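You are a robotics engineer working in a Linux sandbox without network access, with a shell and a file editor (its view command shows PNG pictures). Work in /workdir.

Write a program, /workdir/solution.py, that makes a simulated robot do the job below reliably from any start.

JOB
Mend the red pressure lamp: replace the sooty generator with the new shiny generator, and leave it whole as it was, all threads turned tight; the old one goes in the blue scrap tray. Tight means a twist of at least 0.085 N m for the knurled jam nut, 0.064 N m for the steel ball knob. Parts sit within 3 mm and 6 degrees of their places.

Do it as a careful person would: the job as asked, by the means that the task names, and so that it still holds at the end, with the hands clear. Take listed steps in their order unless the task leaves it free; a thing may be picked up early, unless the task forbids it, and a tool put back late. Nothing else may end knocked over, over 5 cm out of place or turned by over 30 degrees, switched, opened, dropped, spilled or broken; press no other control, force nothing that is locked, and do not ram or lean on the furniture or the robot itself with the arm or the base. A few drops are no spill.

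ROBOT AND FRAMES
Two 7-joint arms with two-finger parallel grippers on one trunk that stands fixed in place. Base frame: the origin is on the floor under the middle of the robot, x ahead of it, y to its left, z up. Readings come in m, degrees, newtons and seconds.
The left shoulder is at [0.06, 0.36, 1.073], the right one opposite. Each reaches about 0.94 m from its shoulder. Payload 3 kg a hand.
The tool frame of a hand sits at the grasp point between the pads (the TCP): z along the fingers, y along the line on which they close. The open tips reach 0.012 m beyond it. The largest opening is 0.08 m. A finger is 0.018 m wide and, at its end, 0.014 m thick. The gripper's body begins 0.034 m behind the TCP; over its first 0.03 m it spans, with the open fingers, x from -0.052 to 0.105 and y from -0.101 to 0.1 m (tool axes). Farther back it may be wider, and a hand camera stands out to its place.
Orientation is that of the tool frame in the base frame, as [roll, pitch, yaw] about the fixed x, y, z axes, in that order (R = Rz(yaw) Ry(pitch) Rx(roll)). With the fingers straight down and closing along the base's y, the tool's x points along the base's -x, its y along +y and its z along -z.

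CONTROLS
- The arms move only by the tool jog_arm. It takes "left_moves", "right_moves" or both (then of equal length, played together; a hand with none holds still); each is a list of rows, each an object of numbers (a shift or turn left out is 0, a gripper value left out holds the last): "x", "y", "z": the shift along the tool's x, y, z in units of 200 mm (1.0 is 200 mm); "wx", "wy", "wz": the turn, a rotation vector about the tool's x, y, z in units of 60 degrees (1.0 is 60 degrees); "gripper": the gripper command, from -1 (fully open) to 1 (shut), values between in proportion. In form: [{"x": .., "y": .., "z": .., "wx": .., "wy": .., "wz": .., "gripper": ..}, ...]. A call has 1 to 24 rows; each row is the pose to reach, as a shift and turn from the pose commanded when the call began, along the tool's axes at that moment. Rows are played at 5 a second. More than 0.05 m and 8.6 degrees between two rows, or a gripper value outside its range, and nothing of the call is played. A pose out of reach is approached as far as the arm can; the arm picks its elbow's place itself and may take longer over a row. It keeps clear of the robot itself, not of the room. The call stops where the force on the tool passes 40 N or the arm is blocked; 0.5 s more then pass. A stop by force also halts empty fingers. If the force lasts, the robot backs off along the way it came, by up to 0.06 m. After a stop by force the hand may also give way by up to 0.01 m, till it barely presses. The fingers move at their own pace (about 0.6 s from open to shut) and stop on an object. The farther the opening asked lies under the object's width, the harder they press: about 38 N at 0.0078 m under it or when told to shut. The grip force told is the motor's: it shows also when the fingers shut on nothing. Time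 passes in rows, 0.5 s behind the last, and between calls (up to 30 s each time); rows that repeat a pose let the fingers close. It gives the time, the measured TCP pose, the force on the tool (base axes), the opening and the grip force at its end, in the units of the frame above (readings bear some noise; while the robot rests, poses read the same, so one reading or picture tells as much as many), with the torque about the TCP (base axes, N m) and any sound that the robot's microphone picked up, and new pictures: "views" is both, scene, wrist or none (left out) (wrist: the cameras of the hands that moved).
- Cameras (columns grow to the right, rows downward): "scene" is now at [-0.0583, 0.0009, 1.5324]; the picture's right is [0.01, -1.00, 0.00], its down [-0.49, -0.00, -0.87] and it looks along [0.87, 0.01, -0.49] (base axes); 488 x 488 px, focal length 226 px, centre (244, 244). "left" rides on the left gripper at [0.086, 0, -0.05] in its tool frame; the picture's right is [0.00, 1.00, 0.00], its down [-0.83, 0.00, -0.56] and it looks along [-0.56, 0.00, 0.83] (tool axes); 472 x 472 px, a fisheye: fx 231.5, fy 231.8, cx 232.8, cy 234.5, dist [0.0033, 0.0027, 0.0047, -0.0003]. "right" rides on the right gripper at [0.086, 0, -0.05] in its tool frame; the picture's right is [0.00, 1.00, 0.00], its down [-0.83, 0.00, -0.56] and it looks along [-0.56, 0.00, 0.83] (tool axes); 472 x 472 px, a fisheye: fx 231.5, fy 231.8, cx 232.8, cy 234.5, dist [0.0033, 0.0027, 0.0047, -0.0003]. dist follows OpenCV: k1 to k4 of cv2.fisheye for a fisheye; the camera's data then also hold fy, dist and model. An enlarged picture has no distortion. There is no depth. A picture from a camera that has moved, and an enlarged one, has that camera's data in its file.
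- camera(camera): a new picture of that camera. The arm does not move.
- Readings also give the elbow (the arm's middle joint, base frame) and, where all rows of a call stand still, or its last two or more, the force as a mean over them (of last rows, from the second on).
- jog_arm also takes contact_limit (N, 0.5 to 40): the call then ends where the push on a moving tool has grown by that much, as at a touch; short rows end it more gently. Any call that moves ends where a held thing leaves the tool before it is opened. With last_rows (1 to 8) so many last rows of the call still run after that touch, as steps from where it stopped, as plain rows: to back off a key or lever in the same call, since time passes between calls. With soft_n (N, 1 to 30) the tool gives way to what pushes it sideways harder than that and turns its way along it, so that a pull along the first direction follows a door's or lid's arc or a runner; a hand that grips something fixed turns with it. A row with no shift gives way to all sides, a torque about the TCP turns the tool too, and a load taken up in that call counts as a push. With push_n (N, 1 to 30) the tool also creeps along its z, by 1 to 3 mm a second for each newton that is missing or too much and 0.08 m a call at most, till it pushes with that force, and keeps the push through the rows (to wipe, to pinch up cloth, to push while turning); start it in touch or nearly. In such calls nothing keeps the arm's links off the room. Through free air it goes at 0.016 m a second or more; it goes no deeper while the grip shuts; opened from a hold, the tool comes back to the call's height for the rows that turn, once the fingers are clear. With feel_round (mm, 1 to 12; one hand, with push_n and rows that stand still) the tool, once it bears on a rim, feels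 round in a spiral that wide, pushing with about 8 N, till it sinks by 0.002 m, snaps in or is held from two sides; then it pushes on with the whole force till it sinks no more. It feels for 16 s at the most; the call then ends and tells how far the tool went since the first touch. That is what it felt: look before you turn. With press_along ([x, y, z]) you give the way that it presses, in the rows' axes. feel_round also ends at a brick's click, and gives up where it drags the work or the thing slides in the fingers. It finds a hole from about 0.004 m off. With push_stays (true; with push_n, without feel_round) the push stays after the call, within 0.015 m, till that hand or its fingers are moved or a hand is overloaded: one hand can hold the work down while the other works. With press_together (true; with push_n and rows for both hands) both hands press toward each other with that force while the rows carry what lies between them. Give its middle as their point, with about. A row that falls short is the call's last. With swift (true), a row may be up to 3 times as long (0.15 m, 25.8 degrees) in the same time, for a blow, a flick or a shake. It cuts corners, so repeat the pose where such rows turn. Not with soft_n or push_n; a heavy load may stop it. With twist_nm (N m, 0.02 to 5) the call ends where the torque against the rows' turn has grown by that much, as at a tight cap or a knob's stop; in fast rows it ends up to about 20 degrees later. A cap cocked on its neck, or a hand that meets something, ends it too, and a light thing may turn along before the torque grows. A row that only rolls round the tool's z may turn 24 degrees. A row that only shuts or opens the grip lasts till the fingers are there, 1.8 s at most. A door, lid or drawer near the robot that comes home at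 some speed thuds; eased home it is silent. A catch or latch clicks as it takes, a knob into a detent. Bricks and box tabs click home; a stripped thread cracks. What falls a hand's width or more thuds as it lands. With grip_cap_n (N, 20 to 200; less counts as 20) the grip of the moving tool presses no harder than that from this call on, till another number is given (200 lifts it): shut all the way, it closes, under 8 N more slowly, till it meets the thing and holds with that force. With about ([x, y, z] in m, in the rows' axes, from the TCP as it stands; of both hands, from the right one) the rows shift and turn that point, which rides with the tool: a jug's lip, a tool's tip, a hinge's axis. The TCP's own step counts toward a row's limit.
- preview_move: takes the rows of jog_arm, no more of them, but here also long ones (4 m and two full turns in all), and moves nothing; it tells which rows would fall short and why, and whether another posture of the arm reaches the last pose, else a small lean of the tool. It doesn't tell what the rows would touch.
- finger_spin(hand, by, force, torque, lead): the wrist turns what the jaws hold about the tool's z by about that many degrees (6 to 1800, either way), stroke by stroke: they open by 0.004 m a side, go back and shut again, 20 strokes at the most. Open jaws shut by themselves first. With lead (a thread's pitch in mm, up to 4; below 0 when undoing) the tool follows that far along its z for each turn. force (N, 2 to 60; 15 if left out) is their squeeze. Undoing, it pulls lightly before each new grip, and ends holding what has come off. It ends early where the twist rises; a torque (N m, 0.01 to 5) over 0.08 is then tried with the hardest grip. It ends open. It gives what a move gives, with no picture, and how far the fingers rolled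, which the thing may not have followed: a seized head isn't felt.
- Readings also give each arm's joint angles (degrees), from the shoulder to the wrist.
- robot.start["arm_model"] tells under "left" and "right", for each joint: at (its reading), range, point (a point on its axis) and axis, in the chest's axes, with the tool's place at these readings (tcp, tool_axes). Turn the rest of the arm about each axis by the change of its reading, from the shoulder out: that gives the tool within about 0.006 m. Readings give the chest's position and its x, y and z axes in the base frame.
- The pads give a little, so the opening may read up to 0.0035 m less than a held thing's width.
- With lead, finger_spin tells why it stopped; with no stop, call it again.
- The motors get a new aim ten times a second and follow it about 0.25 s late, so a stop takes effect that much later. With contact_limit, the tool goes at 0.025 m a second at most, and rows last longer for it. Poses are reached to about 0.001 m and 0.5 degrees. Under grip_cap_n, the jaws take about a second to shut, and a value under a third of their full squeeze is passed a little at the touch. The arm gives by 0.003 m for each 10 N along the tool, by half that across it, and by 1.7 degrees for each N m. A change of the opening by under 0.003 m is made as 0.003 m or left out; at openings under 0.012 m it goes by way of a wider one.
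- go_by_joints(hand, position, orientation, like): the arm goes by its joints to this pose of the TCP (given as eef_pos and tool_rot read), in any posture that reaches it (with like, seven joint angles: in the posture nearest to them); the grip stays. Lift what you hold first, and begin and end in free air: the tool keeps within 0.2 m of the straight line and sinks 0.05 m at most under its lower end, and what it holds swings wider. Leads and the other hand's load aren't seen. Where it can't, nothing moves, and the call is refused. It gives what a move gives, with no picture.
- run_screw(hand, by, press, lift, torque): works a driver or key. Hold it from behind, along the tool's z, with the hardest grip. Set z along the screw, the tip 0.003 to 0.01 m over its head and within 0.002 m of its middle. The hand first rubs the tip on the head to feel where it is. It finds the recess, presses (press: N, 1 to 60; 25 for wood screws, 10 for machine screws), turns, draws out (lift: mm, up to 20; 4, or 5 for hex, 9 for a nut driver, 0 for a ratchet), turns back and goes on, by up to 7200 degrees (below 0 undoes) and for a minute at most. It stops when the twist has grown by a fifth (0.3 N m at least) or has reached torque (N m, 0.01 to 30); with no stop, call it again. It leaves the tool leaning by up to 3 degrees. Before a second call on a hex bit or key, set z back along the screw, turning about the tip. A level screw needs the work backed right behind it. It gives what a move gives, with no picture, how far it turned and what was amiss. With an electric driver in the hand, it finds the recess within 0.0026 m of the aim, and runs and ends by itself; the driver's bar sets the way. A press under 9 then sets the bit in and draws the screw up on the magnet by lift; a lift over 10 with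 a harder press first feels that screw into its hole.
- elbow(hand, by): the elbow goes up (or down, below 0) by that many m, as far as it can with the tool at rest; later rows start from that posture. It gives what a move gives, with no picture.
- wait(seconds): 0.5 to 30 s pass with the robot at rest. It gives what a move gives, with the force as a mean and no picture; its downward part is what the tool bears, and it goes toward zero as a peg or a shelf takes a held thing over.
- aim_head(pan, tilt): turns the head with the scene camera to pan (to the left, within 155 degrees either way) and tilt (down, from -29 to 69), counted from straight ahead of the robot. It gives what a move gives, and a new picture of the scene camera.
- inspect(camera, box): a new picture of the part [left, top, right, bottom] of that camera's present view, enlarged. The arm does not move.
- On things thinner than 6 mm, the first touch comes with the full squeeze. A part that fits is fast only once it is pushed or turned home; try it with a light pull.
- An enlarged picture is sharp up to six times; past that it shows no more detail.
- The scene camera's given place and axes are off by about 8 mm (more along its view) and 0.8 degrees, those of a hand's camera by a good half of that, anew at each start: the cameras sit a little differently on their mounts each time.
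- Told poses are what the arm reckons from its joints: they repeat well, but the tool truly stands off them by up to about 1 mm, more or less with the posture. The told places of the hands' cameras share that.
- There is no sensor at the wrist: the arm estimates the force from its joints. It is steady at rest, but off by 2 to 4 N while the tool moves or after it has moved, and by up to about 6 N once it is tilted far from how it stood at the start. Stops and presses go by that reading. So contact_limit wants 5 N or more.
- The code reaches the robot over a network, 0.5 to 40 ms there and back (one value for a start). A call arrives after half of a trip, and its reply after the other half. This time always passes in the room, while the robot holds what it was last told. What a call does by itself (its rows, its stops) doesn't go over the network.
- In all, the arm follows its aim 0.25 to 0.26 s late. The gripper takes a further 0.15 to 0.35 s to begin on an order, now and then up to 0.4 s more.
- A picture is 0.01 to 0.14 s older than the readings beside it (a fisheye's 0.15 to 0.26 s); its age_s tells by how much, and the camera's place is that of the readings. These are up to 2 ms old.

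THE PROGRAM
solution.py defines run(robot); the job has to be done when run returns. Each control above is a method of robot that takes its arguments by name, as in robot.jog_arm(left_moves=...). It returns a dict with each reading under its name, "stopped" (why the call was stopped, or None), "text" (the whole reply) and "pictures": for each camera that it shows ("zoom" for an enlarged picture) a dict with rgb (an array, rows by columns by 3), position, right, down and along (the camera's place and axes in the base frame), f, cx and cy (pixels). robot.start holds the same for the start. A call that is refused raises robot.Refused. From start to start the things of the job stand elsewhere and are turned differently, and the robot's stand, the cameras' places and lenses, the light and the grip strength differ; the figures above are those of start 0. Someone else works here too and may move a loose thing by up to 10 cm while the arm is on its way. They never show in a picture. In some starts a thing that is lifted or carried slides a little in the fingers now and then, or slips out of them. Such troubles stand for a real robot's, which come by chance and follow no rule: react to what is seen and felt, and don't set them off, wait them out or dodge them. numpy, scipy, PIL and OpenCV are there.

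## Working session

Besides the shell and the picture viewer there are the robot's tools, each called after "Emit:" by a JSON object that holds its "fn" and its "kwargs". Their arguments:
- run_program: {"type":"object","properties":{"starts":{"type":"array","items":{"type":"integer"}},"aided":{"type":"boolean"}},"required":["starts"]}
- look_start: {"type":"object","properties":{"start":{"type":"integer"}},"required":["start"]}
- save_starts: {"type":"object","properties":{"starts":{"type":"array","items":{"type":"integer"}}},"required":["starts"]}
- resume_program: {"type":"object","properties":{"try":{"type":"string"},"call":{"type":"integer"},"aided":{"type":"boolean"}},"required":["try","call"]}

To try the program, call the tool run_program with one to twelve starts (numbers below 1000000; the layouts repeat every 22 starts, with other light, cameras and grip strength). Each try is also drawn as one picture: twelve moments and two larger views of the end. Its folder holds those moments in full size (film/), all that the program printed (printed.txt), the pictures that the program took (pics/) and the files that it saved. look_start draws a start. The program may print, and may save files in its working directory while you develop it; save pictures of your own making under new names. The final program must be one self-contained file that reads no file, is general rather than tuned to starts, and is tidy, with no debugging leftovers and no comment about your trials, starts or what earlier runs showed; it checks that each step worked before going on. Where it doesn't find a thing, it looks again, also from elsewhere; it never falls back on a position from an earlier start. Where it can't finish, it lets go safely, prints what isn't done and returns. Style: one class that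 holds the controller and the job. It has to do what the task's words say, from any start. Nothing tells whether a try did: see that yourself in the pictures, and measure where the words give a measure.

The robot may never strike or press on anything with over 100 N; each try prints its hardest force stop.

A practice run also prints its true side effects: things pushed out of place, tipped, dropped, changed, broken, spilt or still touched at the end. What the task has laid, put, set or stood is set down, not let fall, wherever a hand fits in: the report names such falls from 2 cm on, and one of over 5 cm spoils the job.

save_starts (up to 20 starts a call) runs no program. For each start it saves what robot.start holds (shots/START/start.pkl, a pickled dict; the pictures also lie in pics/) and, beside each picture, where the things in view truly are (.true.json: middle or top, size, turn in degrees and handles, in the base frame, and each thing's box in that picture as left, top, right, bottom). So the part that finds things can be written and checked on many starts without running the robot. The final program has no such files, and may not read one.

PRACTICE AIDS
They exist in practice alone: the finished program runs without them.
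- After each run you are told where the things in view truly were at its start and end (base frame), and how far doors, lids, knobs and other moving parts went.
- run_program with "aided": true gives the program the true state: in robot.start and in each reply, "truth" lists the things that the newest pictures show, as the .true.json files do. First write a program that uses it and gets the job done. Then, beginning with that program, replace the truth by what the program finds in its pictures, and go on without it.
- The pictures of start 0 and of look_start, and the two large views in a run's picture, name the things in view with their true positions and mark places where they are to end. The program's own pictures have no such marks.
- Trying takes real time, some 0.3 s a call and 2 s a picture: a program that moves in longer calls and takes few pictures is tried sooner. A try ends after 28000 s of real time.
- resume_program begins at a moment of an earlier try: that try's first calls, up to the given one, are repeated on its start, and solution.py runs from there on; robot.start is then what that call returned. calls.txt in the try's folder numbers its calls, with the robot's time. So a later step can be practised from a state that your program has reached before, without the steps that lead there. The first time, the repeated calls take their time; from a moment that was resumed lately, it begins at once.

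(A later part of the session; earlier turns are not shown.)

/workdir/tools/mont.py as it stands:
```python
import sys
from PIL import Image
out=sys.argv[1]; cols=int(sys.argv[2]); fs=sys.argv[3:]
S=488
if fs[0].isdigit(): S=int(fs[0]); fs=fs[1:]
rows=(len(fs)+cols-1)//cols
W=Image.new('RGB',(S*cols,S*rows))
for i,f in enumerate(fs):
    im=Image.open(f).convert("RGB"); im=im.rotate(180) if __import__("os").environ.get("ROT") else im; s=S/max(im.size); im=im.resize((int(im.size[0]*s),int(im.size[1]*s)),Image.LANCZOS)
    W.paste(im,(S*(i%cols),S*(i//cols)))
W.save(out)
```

Emit:
{"fn": "run_program", "kwargs": {"starts": [1,5,6,10,13,15,17,18,19,0,3,7], "aided": true}}

```text
start 1: the program ran to its end; ended at 38 s after 40 calls; force stops 0; side effects: none; picture: runs/041_start1/film.png
truly, at the start (base frame, m): shiny generator middle [0.695, 0.075, 0.877], turned -90.0 degrees; preheater cup middle [0.728, 0.21, 0.984], turned -90.0 degrees; dusty glass globe middle [0.755, 0.21, 0.995], turned -90.0 degrees; red enamel hood middle [0.755, 0.21, 1.064], turned -90.0 degrees; knurled jam nut middle [0.728, 0.21, 0.963], turned -90.0 degrees; tarnished burner middle [0.742, 0.21, 1.024], turned -90.0 degrees; steel ball knob middle [0.755, 0.21, 1.103], turned -90.0 degrees; scrap top [0.783, 0.054, 0.836], turned 91.0 degrees
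truly, at the end (base frame, m): shiny generator middle [0.695, 0.075, 0.877], turned -90.0 degrees; preheater cup middle [0.728, 0.21, 0.984], turned -90.0 degrees; dusty glass globe middle [0.755, 0.21, 0.995], turned -90.0 degrees; red enamel hood middle [0.755, 0.21, 1.064], turned -90.0 degrees; knurled jam nut middle [0.728, 0.21, 0.963], turned -90.0 degrees; tarnished burner middle [0.742, 0.21, 1.024], turned -90.0 degrees; steel ball knob middle [0.755, 0.21, 1.103], turned -90.0 degrees; scrap top [0.783, 0.054, 0.836], turned 91.0 degrees
   (call 10)
Trying to find the lamp: the red lamp is nowhere to be seen
   (call 20)
Trying to find the lamp: the red lamp is nowhere to be seen
   (call 30)
Trying to find the lamp: the red lamp is nowhere to be seen
   (call 40)
Trying to find the lamp: the red lamp is nowhere to be seen
Not done: find the lamp, take off the knob, take off the hood, see how the lamp is turned, take off the globe, pull the burner, take off the cup, unscrew the jam nut, scrap the sooty generator, fit the new generator, tighten the jam nut, fit the cup, fit the burner, fit the globe, fit the hood, tighten the knob
calls 40 t 37.5

start 5: the program ran to its end; ended at 37 s after 32 calls; force stops 2, the hardest at 40 N; side effects: none; picture: runs/041_start5/film.png
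truly, at the start (base frame, m): shiny generator middle [0.695, 0.025, 0.877], turned -90.0 degrees; preheater cup middle [0.728, 0.16, 0.984], turned -90.0 degrees; dusty glass globe middle [0.755, 0.16, 0.995], turned -90.0 degrees; red enamel hood middle [0.755, 0.16, 1.064], turned -90.0 degrees; steel ball knob middle [0.755, 0.16, 1.103], turned -90.0 degrees; scrap top [0.718, -0.069, 0.836], turned -47.0 degrees
truly, at the end (base frame, m): shiny generator middle [0.695, 0.025, 0.877], turned -90.0 degrees; preheater cup middle [0.729, 0.159, 0.984], turned -90.0 degrees; dusty glass globe middle [0.755, 0.16, 0.995], turned -90.0 degrees; red enamel hood middle [0.756, 0.16, 1.064], turned -90.0 degrees; knurled jam nut middle [0.729, 0.16, 0.963], turned -90.0 degrees; tarnished burner middle [0.742, 0.159, 1.024], turned -90.0 degrees; steel ball knob middle [0.756, 0.16, 1.103], turned -90.0 degrees; scrap top [0.718, -0.069, 0.836], turned -47.0 degrees; blue scrap tray middle [0.718, -0.069, 0.843], turned -47.0 degrees
truly, parts that move: lantern bail turns from 0 (shut) to 160 (open) degrees: -0 at the start, -0 to -0 on the way, -0 at the end
   (call 10)
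Trying to find the lamp: the red lamp is nowhere to be seen
   (call 16)
Trying to find the lamp: stopped in row 9 (left hand): the force on the tool passed its limit at 40 N (the readings are from after the stop); the commanded pose is now the measured one
   (call 22)
Trying to find the lamp: stopped in row 9 (left hand): the force on the tool passed its limit at 40 N (the readings are from after the stop); the commanded pose is now the measured one
   (call 32)
Trying to find the lamp: the red lamp is nowhere to be seen
Not done: find the lamp, take off the knob, take off the hood, see how the lamp is turned, take off the globe, pull the burner, take off the cup, unscrew the jam nut, scrap the sooty generator, fit the new generator, tighten the jam nut, fit the cup, fit the burner, fit the globe, fit the hood, tighten the knob
calls 32 t 37.0

start 6: the program ran to its end; ended at 1247 s after 651 calls; force stops 0; side effects: none; picture: runs/041_start6/film.png
truly, at the start (base frame, m): shiny generator middle [0.595, -0.075, 0.877], turned -90.0 degrees; preheater cup middle [0.628, 0.06, 0.984], turned -90.0 degrees; dusty glass globe middle [0.655, 0.06, 0.995], turned -90.0 degrees; red enamel hood middle [0.655, 0.06, 1.064], turned -90.0 degrees; knurled jam nut middle [0.628, 0.06, 0.963], turned -90.0 degrees; tarnished burner middle [0.642, 0.06, 1.024], turned -90.0 degrees; steel ball knob middle [0.655, 0.06, 1.103], turned -90.0 degrees; scrap top [0.589, -0.163, 0.836], turned -94.0 degrees
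truly, at the end (base frame, m): shiny generator middle [0.627, 0.059, 0.989], turned -92.0 degrees; preheater cup middle [0.627, 0.059, 0.984], turned -93.0 degrees; dusty glass globe middle [0.654, 0.058, 0.995], turned -88.0 degrees; red enamel hood middle [0.655, 0.058, 1.064], turned -92.0 degrees; knurled jam nut middle [0.627, 0.059, 0.963], turned 52.0 degrees; tarnished burner middle [0.641, 0.058, 1.024], turned -92.0 degrees; steel ball knob middle [0.654, 0.058, 1.103], turned -85.0 degrees; sooty generator middle [0.59, -0.171, 0.84], turned 28.0 degrees; scrap top [0.589, -0.163, 0.836], turned -94.0 degrees; blue scrap tray middle [0.589, -0.163, 0.843], turned -94.0 degrees; red lamp fount middle [0.654, 0.058, 0.896], turned -93.0 degrees; repair board middle [0.655, 0.06, 0.833], turned -90.0 degrees; filler cap middle [0.863, 0.097, 0.968], turned -90.0 degrees; looped generator tube middle [0.93, 0.096, 1.069], turned -90.0 degrees
truly, parts that move: lantern bail turns from 0 (shut) to 160 (open) degrees: -0 at the start, -0 to -0 on the way, -0 at the end; generator jam nut turns from 0 (shut) to 1440 (open) degrees: 0 at the start, 0 to 0 on the way, 0 at the end; fuel valve wheel turns from 0 (shut) to 180 (open) degrees: 0 at the start, 0 to 0 on the way, 0 at the end; right mantle holder turns from 0 (shut) to 8 (open) degrees: -0 at the start, -0 to -0 on the way, -0 at the end; pump plunger slides from 0 (shut) to 90 (open) mm: 0 at the start, 0 to 0 on the way, 0 at the end; lighter trigger slides from 0 (shut) to 9 (open) mm: -0 at the start, -0 to -0 on the way, -0 at the end; left mantle holder turns from 0 (shut) to 8 (open) degrees: 0 at the start, 0 to 0 on the way, 0 at the end
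The lamp is mended.
calls 651 t 1247.4

start 10: the program ran to its end; ended at 1276 s after 650 calls; force stops 0; side effects: none; picture: runs/041_start10/film.png
truly, at the start (base frame, m): shiny generator middle [0.645, 0.025, 0.877], turned -90.0 degrees; preheater cup middle [0.678, 0.16, 0.984], turned -90.0 degrees; dusty glass globe middle [0.705, 0.16, 0.995], turned -90.0 degrees; red enamel hood middle [0.705, 0.16, 1.064], turned -90.0 degrees; knurled jam nut middle [0.678, 0.16, 0.963], turned -90.0 degrees; tarnished burner middle [0.692, 0.16, 1.024], turned -90.0 degrees; steel ball knob middle [0.705, 0.16, 1.103], turned -90.0 degrees; scrap top [0.76, -0.045, 0.836], turned -90.0 degrees
truly, at the end (base frame, m): shiny generator middle [0.678, 0.159, 0.989], turned -89.0 degrees; preheater cup middle [0.678, 0.159, 0.984], turned -95.0 degrees; dusty glass globe middle [0.705, 0.157, 0.995], turned -85.0 degrees; red enamel hood middle [0.705, 0.158, 1.064], turned -91.0 degrees; knurled jam nut middle [0.678, 0.159, 0.963], turned 31.0 degrees; tarnished burner middle [0.692, 0.158, 1.024], turned -91.0 degrees; steel ball knob middle [0.705, 0.158, 1.103], turned -84.0 degrees; sooty generator middle [0.757, -0.043, 0.84], turned 16.0 degrees; scrap top [0.76, -0.044, 0.836], turned -90.0 degrees; red lamp fount middle [0.705, 0.158, 0.896], turned -92.0 degrees; repair board middle [0.705, 0.16, 0.833], turned -90.0 degrees; filler cap middle [0.913, 0.197, 0.968], turned -90.0 degrees; looped generator tube middle [0.98, 0.196, 1.069], turned -90.0 degrees
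truly, parts that move: lantern bail turns from 0 (shut) to 160 (open) degrees: -0 at the start, -0 to -0 on the way, -0 at the end; generator jam nut turns from 0 (shut) to 1440 (open) degrees: 0 at the start, 0 to 0 on the way, 0 at the end; fuel valve wheel turns from 0 (shut) to 180 (open) degrees: 0 at the start, 0 to 0 on the way, 0 at the end; right mantle holder turns from 0 (shut) to 8 (open) degrees: -0 at the start, -0 to -0 on the way, -0 at the end; left mantle holder turns from 0 (shut) to 8 (open) degrees: 0 at the start, 0 to 0 on the way, 0 at the end; pump plunger slides from 0 (shut) to 90 (open) mm: 0 at the start, 0 to 0 on the way, 0 at the end; lighter trigger slides from 0 (shut) to 9 (open) mm: -0 at the start, -0 to -0 on the way, -0 at the end
The lamp is mended.
calls 650 t 1276.3

start 13: the program ran to its end; ended at 1293 s after 664 calls; force stops 0; side effects: none; picture: runs/041_start13/film.png
truly, at the start (base frame, m): shiny generator middle [0.695, -0.025, 0.877], turned -90.0 degrees; preheater cup middle [0.728, 0.11, 0.984], turned -90.0 degrees; dusty glass globe middle [0.755, 0.11, 0.995], turned -90.0 degrees; red enamel hood middle [0.755, 0.11, 1.064], turned -90.0 degrees; knurled jam nut middle [0.728, 0.11, 0.963], turned -90.0 degrees; tarnished burner middle [0.742, 0.11, 1.024], turned -90.0 degrees; steel ball knob middle [0.755, 0.11, 1.103], turned -90.0 degrees; scrap top [0.81, -0.095, 0.836], turned -90.0 degrees
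truly, at the end (base frame, m): shiny generator middle [0.727, 0.11, 0.989], turned -96.0 degrees; preheater cup middle [0.726, 0.11, 0.984], turned -96.0 degrees; dusty glass globe middle [0.754, 0.107, 0.995], turned -91.0 degrees; red enamel hood middle [0.754, 0.106, 1.064], turned -95.0 degrees; knurled jam nut middle [0.727, 0.11, 0.963], turned 30.0 degrees; tarnished burner middle [0.741, 0.108, 1.024], turned -96.0 degrees; steel ball knob middle [0.754, 0.107, 1.103], turned -103.0 degrees; sooty generator middle [0.811, -0.091, 0.84], turned 16.0 degrees; scrap top [0.81, -0.095, 0.836], turned -90.0 degrees; red lamp fount middle [0.754, 0.107, 0.896], turned -97.0 degrees; repair board middle [0.755, 0.11, 0.833], turned -90.0 degrees; filler cap middle [0.963, 0.147, 0.968], turned -90.0 degrees; looped generator tube middle [1.03, 0.146, 1.069], turned -90.0 degrees
truly, parts that move: lantern bail turns from 0 (shut) to 160 (open) degrees: -0 at the start, -0 to -0 on the way, -0 at the end; generator jam nut turns from 0 (shut) to 1440 (open) degrees: 0 at the start, 0 to 0 on the way, 0 at the end; fuel valve wheel turns from 0 (shut) to 180 (open) degrees: 0 at the start, 0 to 0 on the way, 0 at the end; right mantle holder turns from 0 (shut) to 8 (open) degrees: -0 at the start, -0 to -0 on the way, -0 at the end; left mantle holder turns from 0 (shut) to 8 (open) degrees: 0 at the start, 0 to 0 on the way, 0 at the end; pump plunger slides from 0 (shut) to 90 (open) mm: 0 at the start, 0 to 0 on the way, 0 at the end; lighter trigger slides from 0 (shut) to 9 (open) mm: -0 at the start, -0 to -0 on the way, -0 at the end
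   (call 10)
Trying to find the lamp: the red lamp is nowhere to be seen
The lamp is mended.
calls 664 t 1293.0

start 15: the program ran to its end; ended at 37 s after 36 calls; force stops 1, the hardest at 40 N; side effects: none; picture: runs/041_start15/film.png
truly, at the start (base frame, m): shiny generator middle [0.695, 0.025, 0.877], turned -90.0 degrees; preheater cup middle [0.728, 0.16, 0.984], turned -90.0 degrees; dusty glass globe middle [0.755, 0.16, 0.995], turned -90.0 degrees; red enamel hood middle [0.755, 0.16, 1.064], turned -90.0 degrees; knurled jam nut middle [0.728, 0.16, 0.963], turned -90.0 degrees; tarnished burner middle [0.742, 0.16, 1.024], turned -90.0 degrees; steel ball knob middle [0.755, 0.16, 1.103], turned -90.0 degrees; sooty generator middle [0.728, 0.16, 0.989], turned -90.0 degrees; scrap top [0.81, -0.045, 0.836], turned -90.0 degrees
truly, at the end (base frame, m): shiny generator middle [0.695, 0.025, 0.877], turned -90.0 degrees; preheater cup middle [0.727, 0.16, 0.984], turned -90.0 degrees; dusty glass globe middle [0.756, 0.159, 0.995], turned -90.0 degrees; red enamel hood middle [0.756, 0.159, 1.064], turned -91.0 degrees; knurled jam nut middle [0.728, 0.16, 0.963], turned -90.0 degrees; tarnished burner middle [0.742, 0.161, 1.025], turned -95.0 degrees; steel ball knob middle [0.755, 0.16, 1.104], turned -95.0 degrees; sooty generator middle [0.727, 0.16, 0.989], turned -94.0 degrees; scrap top [0.81, -0.045, 0.836], turned -90.0 degrees
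truly, parts that move: fuel valve wheel turns from 0 (shut) to 180 (open) degrees: 0 at the start, 0 to 0 on the way, 0 at the end
   (call 10)
Trying to find the lamp: the red lamp is nowhere to be seen
   (call 20)
Trying to find the lamp: the red lamp is nowhere to be seen
   (call 26)
Trying to find the lamp: stopped in row 9 (left hand): the force on the tool passed its limit at 40 N (the readings are from after the stop); the commanded pose is now the measured one
   (call 36)
Trying to find the lamp: the red lamp is nowhere to be seen
Not done: find the lamp, take off the knob, take off the hood, see how the lamp is turned, take off the globe, pull the burner, take off the cup, unscrew the jam nut, scrap the sooty generator, fit the new generator, tighten the jam nut, fit the cup, fit the burner, fit the globe, fit the hood, tighten the knob
calls 36 t 37.2

start 17: the program ran to its end; ended at 1256 s after 650 calls; force stops 0; side effects: none; picture: runs/041_start17/film.png
truly, at the start (base frame, m): shiny generator middle [0.595, -0.125, 0.877], turned -90.0 degrees; preheater cup middle [0.628, 0.01, 0.984], turned -90.0 degrees; dusty glass globe middle [0.655, 0.01, 0.995], turned -90.0 degrees; red enamel hood middle [0.655, 0.01, 1.064], turned -90.0 degrees; knurled jam nut middle [0.628, 0.01, 0.963], turned -90.0 degrees; tarnished burner middle [0.642, 0.01, 1.024], turned -90.0 degrees; steel ball knob middle [0.655, 0.01, 1.103], turned -90.0 degrees; scrap top [0.71, -0.195, 0.836], turned -90.0 degrees
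truly, at the end (base frame, m): shiny generator middle [0.627, 0.009, 0.989], turned -93.0 degrees; preheater cup middle [0.627, 0.01, 0.984], turned -95.0 degrees; dusty glass globe middle [0.654, 0.008, 0.995], turned -89.0 degrees; red enamel hood middle [0.655, 0.007, 1.064], turned -95.0 degrees; knurled jam nut middle [0.628, 0.009, 0.963], turned 48.0 degrees; tarnished burner middle [0.641, 0.008, 1.024], turned -94.0 degrees; steel ball knob middle [0.654, 0.007, 1.103], turned -86.0 degrees; sooty generator middle [0.712, -0.199, 0.84], turned 17.0 degrees; scrap top [0.71, -0.195, 0.836], turned -90.0 degrees; red lamp fount middle [0.654, 0.007, 0.896], turned -95.0 degrees; blue scrap tray middle [0.71, -0.195, 0.843], turned -90.0 degrees; repair board middle [0.655, 0.01, 0.833], turned -90.0 degrees; filler cap middle [0.863, 0.047, 0.968], turned -90.0 degrees; looped generator tube middle [0.93, 0.046, 1.069], turned -90.0 degrees
truly, parts that move: fuel valve wheel turns from 0 (shut) to 180 (open) degrees: 0 at the start, 0 to 0 on the way, 0 at the end; lantern bail turns from 0 (shut) to 160 (open) degrees: -0 at the start, -0 to -0 on the way, -0 at the end; generator jam nut turns from 0 (shut) to 1440 (open) degrees: 0 at the start, 0 to 0 on the way, 0 at the end; right mantle holder turns from 0 (shut) to 8 (open) degrees: -0 at the start, -0 to -0 on the way, -0 at the end; left mantle holder turns from 0 (shut) to 8 (open) degrees: 0 at the start, 0 to 0 on the way, 0 at the end; pump plunger slides from 0 (shut) to 90 (open) mm: 0 at the start, 0 to 0 on the way, 0 at the end; lighter trigger slides from 0 (shut) to 9 (open) mm: -0 at the start, -0 to -0 on the way, -0 at the end
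The lamp is mended.
calls 650 t 1255.8

start 18: the program ran to its end; ended at 796 s after 488 calls; force stops 0; side effects: none; picture: runs/041_start18/film.png
truly, at the start (base frame, m): shiny generator middle [0.695, -0.025, 0.877], turned -90.0 degrees; preheater cup middle [0.728, 0.11, 0.984], turned -90.0 degrees; dusty glass globe middle [0.755, 0.11, 0.995], turned -90.0 degrees; red enamel hood middle [0.755, 0.11, 1.064], turned -90.0 degrees; knurled jam nut middle [0.728, 0.11, 0.963], turned -90.0 degrees; tarnished burner middle [0.742, 0.11, 1.024], turned -90.0 degrees; steel ball knob middle [0.755, 0.11, 1.103], turned -90.0 degrees; sooty generator middle [0.728, 0.11, 0.989], turned -90.0 degrees; scrap top [0.732, -0.108, 0.836], turned -174.0 degrees
truly, at the end (base frame, m): shiny generator middle [0.729, 0.109, 0.989], turned -82.0 degrees; preheater cup middle [0.783, 0.116, 0.954], turned -57.0 degrees; dusty glass globe middle [0.81, 0.269, 0.882], turned -97.0 degrees; red enamel hood middle [0.707, 0.329, 0.858], turned -119.0 degrees; knurled jam nut middle [0.728, -0.01, 0.842], turned -34.0 degrees; tarnished burner middle [0.797, 0.269, 0.914], turned -90.0 degrees; steel ball knob middle [0.666, 0.214, 0.843], turned -165.0 degrees; sooty generator middle [0.731, -0.11, 0.84], turned -81.0 degrees; scrap top [0.732, -0.108, 0.836], turned -174.0 degrees; red lamp fount middle [0.755, 0.113, 0.896], turned -82.0 degrees; repair board middle [0.755, 0.11, 0.833], turned -90.0 degrees; filler cap middle [0.963, 0.147, 0.968], turned -90.0 degrees; blue scrap tray middle [0.732, -0.108, 0.843], turned -174.0 degrees; looped generator tube middle [1.03, 0.146, 1.069], turned -90.0 degrees
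truly, parts that move: fuel valve wheel turns from 0 (shut) to 180 (open) degrees: 0 at the start, 0 to 0 on the way, 0 at the end; generator jam nut turns from 0 (shut) to 1440 (open) degrees: 0 at the start, 0 to 0 on the way, 0 at the end; right mantle holder turns from 0 (shut) to 8 (open) degrees: -0 at the start, -0 to -0 on the way, -0 at the end; left mantle holder turns from 0 (shut) to 8 (open) degrees: 0 at the start, 0 to 0 on the way, 0 at the end; lantern bail turns from 0 (shut) to 160 (open) degrees: -0 at the start, -0 to -0 on the way, -0 at the end; pump plunger slides from 0 (shut) to 90 (open) mm: 0 at the start, 0 to 0 on the way, 0 at the end; lighter trigger slides from 0 (shut) to 9 (open) mm: -0 at the start, -0 to -0 on the way, -0 at the end
   (call 352)
Trying to tighten the jam nut: the nut slipped out of the fingers
   (call 396)
Trying to tighten the jam nut: the nut is nowhere to be seen
   (call 441)
Trying to tighten the jam nut: the nut is nowhere to be seen
   (call 485)
Trying to tighten the jam nut: the nut is nowhere to be seen
Not done: tighten the jam nut, fit the cup, fit the burner, fit the globe, fit the hood, tighten the knob
calls 488 t 796.5

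start 19: the program ran to its end; ended at 1286 s after 650 calls; force stops 0; side effects: none; picture: runs/041_start19/film.png
truly, at the start (base frame, m): shiny generator middle [0.695, -0.025, 0.877], turned -90.0 degrees; preheater cup middle [0.728, 0.11, 0.984], turned -90.0 degrees; dusty glass globe middle [0.755, 0.11, 0.995], turned -90.0 degrees; red enamel hood middle [0.755, 0.11, 1.064], turned -90.0 degrees; knurled jam nut middle [0.728, 0.11, 0.963], turned -90.0 degrees; tarnished burner middle [0.742, 0.11, 1.024], turned -90.0 degrees; steel ball knob middle [0.755, 0.11, 1.103], turned -90.0 degrees; scrap top [0.81, -0.095, 0.836], turned -90.0 degrees
truly, at the end (base frame, m): shiny generator middle [0.729, 0.111, 0.989], turned -97.0 degrees; preheater cup middle [0.728, 0.11, 0.984], turned -102.0 degrees; dusty glass globe middle [0.756, 0.106, 0.995], turned -94.0 degrees; red enamel hood middle [0.756, 0.107, 1.064], turned -96.0 degrees; knurled jam nut middle [0.729, 0.111, 0.963], turned 41.0 degrees; tarnished burner middle [0.742, 0.108, 1.024], turned -99.0 degrees; steel ball knob middle [0.755, 0.106, 1.103], turned -102.0 degrees; sooty generator middle [0.81, -0.089, 0.84], turned 32.0 degrees; scrap top [0.81, -0.095, 0.836], turned -90.0 degrees; red lamp fount middle [0.755, 0.106, 0.896], turned -100.0 degrees; repair board middle [0.755, 0.11, 0.833], turned -90.0 degrees; filler cap middle [0.963, 0.147, 0.968], turned -90.0 degrees; looped generator tube middle [1.03, 0.146, 1.069], turned -90.0 degrees
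truly, parts that move: lantern bail turns from 0 (shut) to 160 (open) degrees: -0 at the start, -0 to -0 on the way, -0 at the end; generator jam nut turns from 0 (shut) to 1440 (open) degrees: 0 at the start, 0 to 0 on the way, 0 at the end; fuel valve wheel turns from 0 (shut) to 180 (open) degrees: 0 at the start, 0 to 0 on the way, 0 at the end; right mantle holder turns from 0 (shut) to 8 (open) degrees: -0 at the start, -0 to -0 on the way, -0 at the end; left mantle holder turns from 0 (shut) to 8 (open) degrees: 0 at the start, 0 to 0 on the way, 0 at the end; pump plunger slides from 0 (shut) to 90 (open) mm: 0 at the start, 0 to 0 on the way, 0 at the end; lighter trigger slides from 0 (shut) to 9 (open) mm: -0 at the start, -0 to -0 on the way, -0 at the end
The lamp is mended.
calls 650 t 1286.0

start 0: the program ran to its end; ended at 37 s after 40 calls; force stops 0; side effects: none; picture: runs/041_start0/film.png
truly, at the start (base frame, m): shiny generator middle [0.695, 0.025, 0.877], turned -90.0 degrees; preheater cup middle [0.728, 0.16, 0.984], turned -90.0 degrees; dusty glass globe middle [0.755, 0.16, 0.995], turned -90.0 degrees; red enamel hood middle [0.755, 0.16, 1.064], turned -90.0 degrees; knurled jam nut middle [0.728, 0.16, 0.963], turned -90.0 degrees; tarnished burner middle [0.742, 0.16, 1.024], turned -90.0 degrees; steel ball knob middle [0.755, 0.16, 1.103], turned -90.0 degrees; scrap top [0.81, -0.045, 0.836], turned -90.0 degrees
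truly, at the end (base frame, m): shiny generator middle [0.695, 0.025, 0.877], turned -90.0 degrees; preheater cup middle [0.728, 0.16, 0.984], turned -90.0 degrees; dusty glass globe middle [0.755, 0.16, 0.995], turned -90.0 degrees; red enamel hood middle [0.755, 0.16, 1.064], turned -90.0 degrees; knurled jam nut middle [0.728, 0.16, 0.963], turned -90.0 degrees; tarnished burner middle [0.742, 0.16, 1.024], turned -90.0 degrees; steel ball knob middle [0.755, 0.16, 1.103], turned -90.0 degrees; scrap top [0.81, -0.045, 0.836], turned -90.0 degrees
   (call 10)
Trying to find the lamp: the red lamp is nowhere to be seen
   (call 20)
Trying to find the lamp: the red lamp is nowhere to be seen
   (call 30)
Trying to find the lamp: the red lamp is nowhere to be seen
   (call 40)
Trying to find the lamp: the red lamp is nowhere to be seen
Not done: find the lamp, take off the knob, take off the hood, see how the lamp is turned, take off the globe, pull the burner, take off the cup, unscrew the jam nut, scrap the sooty generator, fit the new generator, tighten the jam nut, fit the cup, fit the burner, fit the globe, fit the hood, tighten the knob
calls 40 t 36.9

start 3: the program ran to its end; ended at 1282 s after 652 calls; force stops 0; side effects: none; picture: runs/041_start3/film.png
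truly, at the start (base frame, m): shiny generator middle [0.645, -0.125, 0.877], turned -90.0 degrees; preheater cup middle [0.678, 0.01, 0.984], turned -90.0 degrees; dusty glass globe middle [0.705, 0.01, 0.995], turned -90.0 degrees; red enamel hood middle [0.705, 0.01, 1.064], turned -90.0 degrees; knurled jam nut middle [0.678, 0.01, 0.963], turned -90.0 degrees; tarnished burner middle [0.692, 0.01, 1.024], turned -90.0 degrees; steel ball knob middle [0.705, 0.01, 1.103], turned -90.0 degrees; scrap top [0.76, -0.195, 0.836], turned -90.0 degrees
truly, at the end (base frame, m): shiny generator middle [0.677, 0.009, 0.989], turned -94.0 degrees; preheater cup middle [0.677, 0.009, 0.984], turned -97.0 degrees; dusty glass globe middle [0.705, 0.007, 0.995], turned -90.0 degrees; red enamel hood middle [0.705, 0.007, 1.064], turned -95.0 degrees; knurled jam nut middle [0.677, 0.009, 0.963], turned 54.0 degrees; tarnished burner middle [0.691, 0.008, 1.024], turned -95.0 degrees; steel ball knob middle [0.704, 0.007, 1.103], turned -104.0 degrees; sooty generator middle [0.764, -0.194, 0.84], turned 2.0 degrees; scrap top [0.761, -0.195, 0.836], turned -90.0 degrees; red lamp fount middle [0.704, 0.007, 0.896], turned -96.0 degrees; repair board middle [0.705, 0.01, 0.833], turned -90.0 degrees; blue scrap tray middle [0.761, -0.195, 0.843], turned -90.0 degrees; filler cap middle [0.913, 0.047, 0.968], turned -90.0 degrees; looped generator tube middle [0.98, 0.046, 1.069], turned -90.0 degrees
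truly, parts that move: lantern bail turns from 0 (shut) to 160 (open) degrees: -0 at the start, -0 to -0 on the way, -0 at the end; generator jam nut turns from 0 (shut) to 1440 (open) degrees: 0 at the start, 0 to 0 on the way, 0 at the end; fuel valve wheel turns from 0 (shut) to 180 (open) degrees: 0 at the start, 0 to 0 on the way, 0 at the end; pump plunger slides from 0 (shut) to 90 (open) mm: 0 at the start, 0 to 0 on the way, 0 at the end; lighter trigger slides from 0 (shut) to 9 (open) mm: -0 at the start, -0 to -0 on the way, -0 at the end; left mantle holder turns from 0 (shut) to 8 (open) degrees: 0 at the start, 0 to 0 on the way, 0 at the end; right mantle holder turns from 0 (shut) to 8 (open) degrees: -0 at the start, -0 to -0 on the way, -0 at the end
The lamp is mended.
calls 652 t 1281.7

start 7: the program ran to its end; ended at 1274 s after 653 calls; force stops 0; side effects: none; picture: runs/041_start7/film.png
truly, at the start (base frame, m): shiny generator middle [0.595, -0.125, 0.877], turned -90.0 degrees; preheater cup middle [0.628, 0.01, 0.984], turned -90.0 degrees; dusty glass globe middle [0.655, 0.01, 0.995], turned -90.0 degrees; red enamel hood middle [0.655, 0.01, 1.064], turned -90.0 degrees; knurled jam nut middle [0.628, 0.01, 0.963], turned -90.0 degrees; tarnished burner middle [0.642, 0.01, 1.024], turned -90.0 degrees; steel ball knob middle [0.655, 0.01, 1.103], turned -90.0 degrees; scrap top [0.604, -0.216, 0.836], turned 81.0 degrees
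truly, at the end (base frame, m): shiny generator middle [0.628, 0.01, 0.989], turned -96.0 degrees; preheater cup middle [0.628, 0.009, 0.984], turned -96.0 degrees; dusty glass globe middle [0.656, 0.008, 0.995], turned -90.0 degrees; red enamel hood middle [0.656, 0.007, 1.064], turned -95.0 degrees; knurled jam nut middle [0.628, 0.009, 0.963], turned 49.0 degrees; tarnished burner middle [0.642, 0.008, 1.024], turned -95.0 degrees; steel ball knob middle [0.655, 0.007, 1.103], turned 32.0 degrees; sooty generator middle [0.607, -0.211, 0.84], turned -22.0 degrees; scrap top [0.604, -0.216, 0.836], turned 82.0 degrees; blue scrap tray middle [0.604, -0.216, 0.843], turned 82.0 degrees; red lamp fount middle [0.654, 0.007, 0.896], turned -95.0 degrees; repair board middle [0.655, 0.01, 0.833], turned -90.0 degrees; filler cap middle [0.863, 0.047, 0.968], turned -90.0 degrees; looped generator tube middle [0.93, 0.046, 1.069], turned -90.0 degrees
truly, parts that move: fuel valve wheel turns from 0 (shut) to 180 (open) degrees: 0 at the start, 0 to 0 on the way, 0 at the end; generator jam nut turns from 0 (shut) to 1440 (open) degrees: 0 at the start, 0 to 0 on the way, 0 at the end; lantern bail turns from 0 (shut) to 160 (open) degrees: -0 at the start, -0 to -0 on the way, -0 at the end; right mantle holder turns from 0 (shut) to 8 (open) degrees: -0 at the start, -0 to -0 on the way, -0 at the end; left mantle holder turns from 0 (shut) to 8 (open) degrees: 0 at the start, 0 to 0 on the way, 0 at the end; pump plunger slides from 0 (shut) to 90 (open) mm: 0 at the start, 0 to 0 on the way, 0 at the end; lighter trigger slides from 0 (shut) to 9 (open) mm: -0 at the start, -0 to -0 on the way, -0 at the end
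The lamp is mended.
calls 653 t 1274.2
```

```bash
cd /workdir; ls runs/041_start0/pics | head; cat runs/041_start5/log.txt | cut -c1-200 | head -40; python3 tools/mont.py /tmp/m.png 3 480 $(ls runs/041_start0/pics/*zoom*.png | head -3) $(ls runs/041_start1/pics/*zoom*.png | head -1) $(ls runs/041_start13/pics/*zoom*.png | head -1) $(ls runs/041_start6/pics/*zoom*.png | head -1)
```

```text
000_left.json
000_left.png
000_right.json
000_right.png
000_scene.json
000_scene.png
004_zoom.json
004_zoom.png
008_zoom.json
008_zoom.png
===== find the lamp call 0 cpu 0
1 2.4 jog_ r 9  [499.8, -299.4, 1150.7] 40 F [0, 1, 1] op 80.1 0 q [31, -37, -25, 148, 1, 40, -34] 
2 3.9 jog_ l 5  [550.2, 150.0, 1299.8] 0 F [0, 2, -1] op 80.1 0 q [8, -12, 15, 102, -3, 76, 24] 
5 6.4 jog_ l 4  [548.9, -0.6, 1299.9] 0 F [0, 2, 1] op 80.1 0 q [16, 3, 25, 85, -12, 81, 41] 
8 9.6 jog_ l 8  [551.3, 299.6, 1299.8] 0 F [-1, 1, -1] op 80.1 0 q [3, -20, 3, 110, 0, 74, 7] 
TROUBLE RuntimeError('the red lamp is nowhere to be seen')
11 11.4 jog_ r 1  [500.0, -300.2, 1150.0] 40 F [0, 2, -1] op 80.1 0 q [31, -37, -25, 148, 2, 40, -34] 
12 12.7 jog_ l 4  [549.9, 150.2, 1299.6] 0 F [1, 3, 0] op 80.1 0 q [8, -13, 15, 102, -3, 76, 23] 
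15 16.4 jog_ l 9  [794.8, 152.0, 1108.0] 69 F [-3, 3, 3] op 80.1 0 q [12, 47, 9, 43, -7, 89, 87] STOP stopped in row 9 (left hand): the force on the tool passed its limit at 40 N (the readings are fro
TROUBLE RuntimeError('stopped in row 9 (left hand): the force on the tool passed its limit at 40 N (the readings are from after the stop); the commanded pose is now the measured one')
17 19.2 jog_ r 1  [499.8, -299.8, 1150.4] 40 F [-2, 0, -2] op 80.1 0 q [31, -37, -25, 148, 2, 40, -34] 
18 21.5 jog_ l 9  [551.0, 151.3, 1298.0] 0 F [1, 2, -1] op 80.1 0 q [8, -13, 15, 103, -2, 75, 23] 
21 25.2 jog_ l 9  [794.7, 152.5, 1107.8] 69 F [-4, 3, 3] op 80.1 1 q [12, 47, 9, 43, -7, 89, 87] STOP stopped in row 9 (left hand): the force on the tool passed its limit at 40 N (the readings are fro
TROUBLE RuntimeError('stopped in row 9 (left hand): the force on the tool passed its limit at 40 N (the readings are from after the stop); the commanded pose is now the measured one')
23 28.0 jog_ r 1  [499.9, -300.6, 1149.9] 40 F [-1, 1, 0] op 80.1 0 q [31, -37, -25, 148, 2, 40, -34] 
24 30.3 jog_ l 9  [550.1, 150.9, 1298.7] 0 F [2, 1, -1] op 80.1 0 q [8, -13, 14, 103, -2, 75, 23] 
27 32.8 jog_ l 4  [550.5, -0.0, 1300.4] 0 F [0, 2, -1] op 80.1 0 q [15, 4, 25, 84, -11, 81, 41] 
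30 36.0 jog_ l 8  [548.7, 300.5, 1300.1] 0 F [-1, 1, 0] op 80.1 0 q [3, -20, 4, 111, 0, 74, 7] 
TROUBLE RuntimeError('the red lamp is nowhere to be seen')
```

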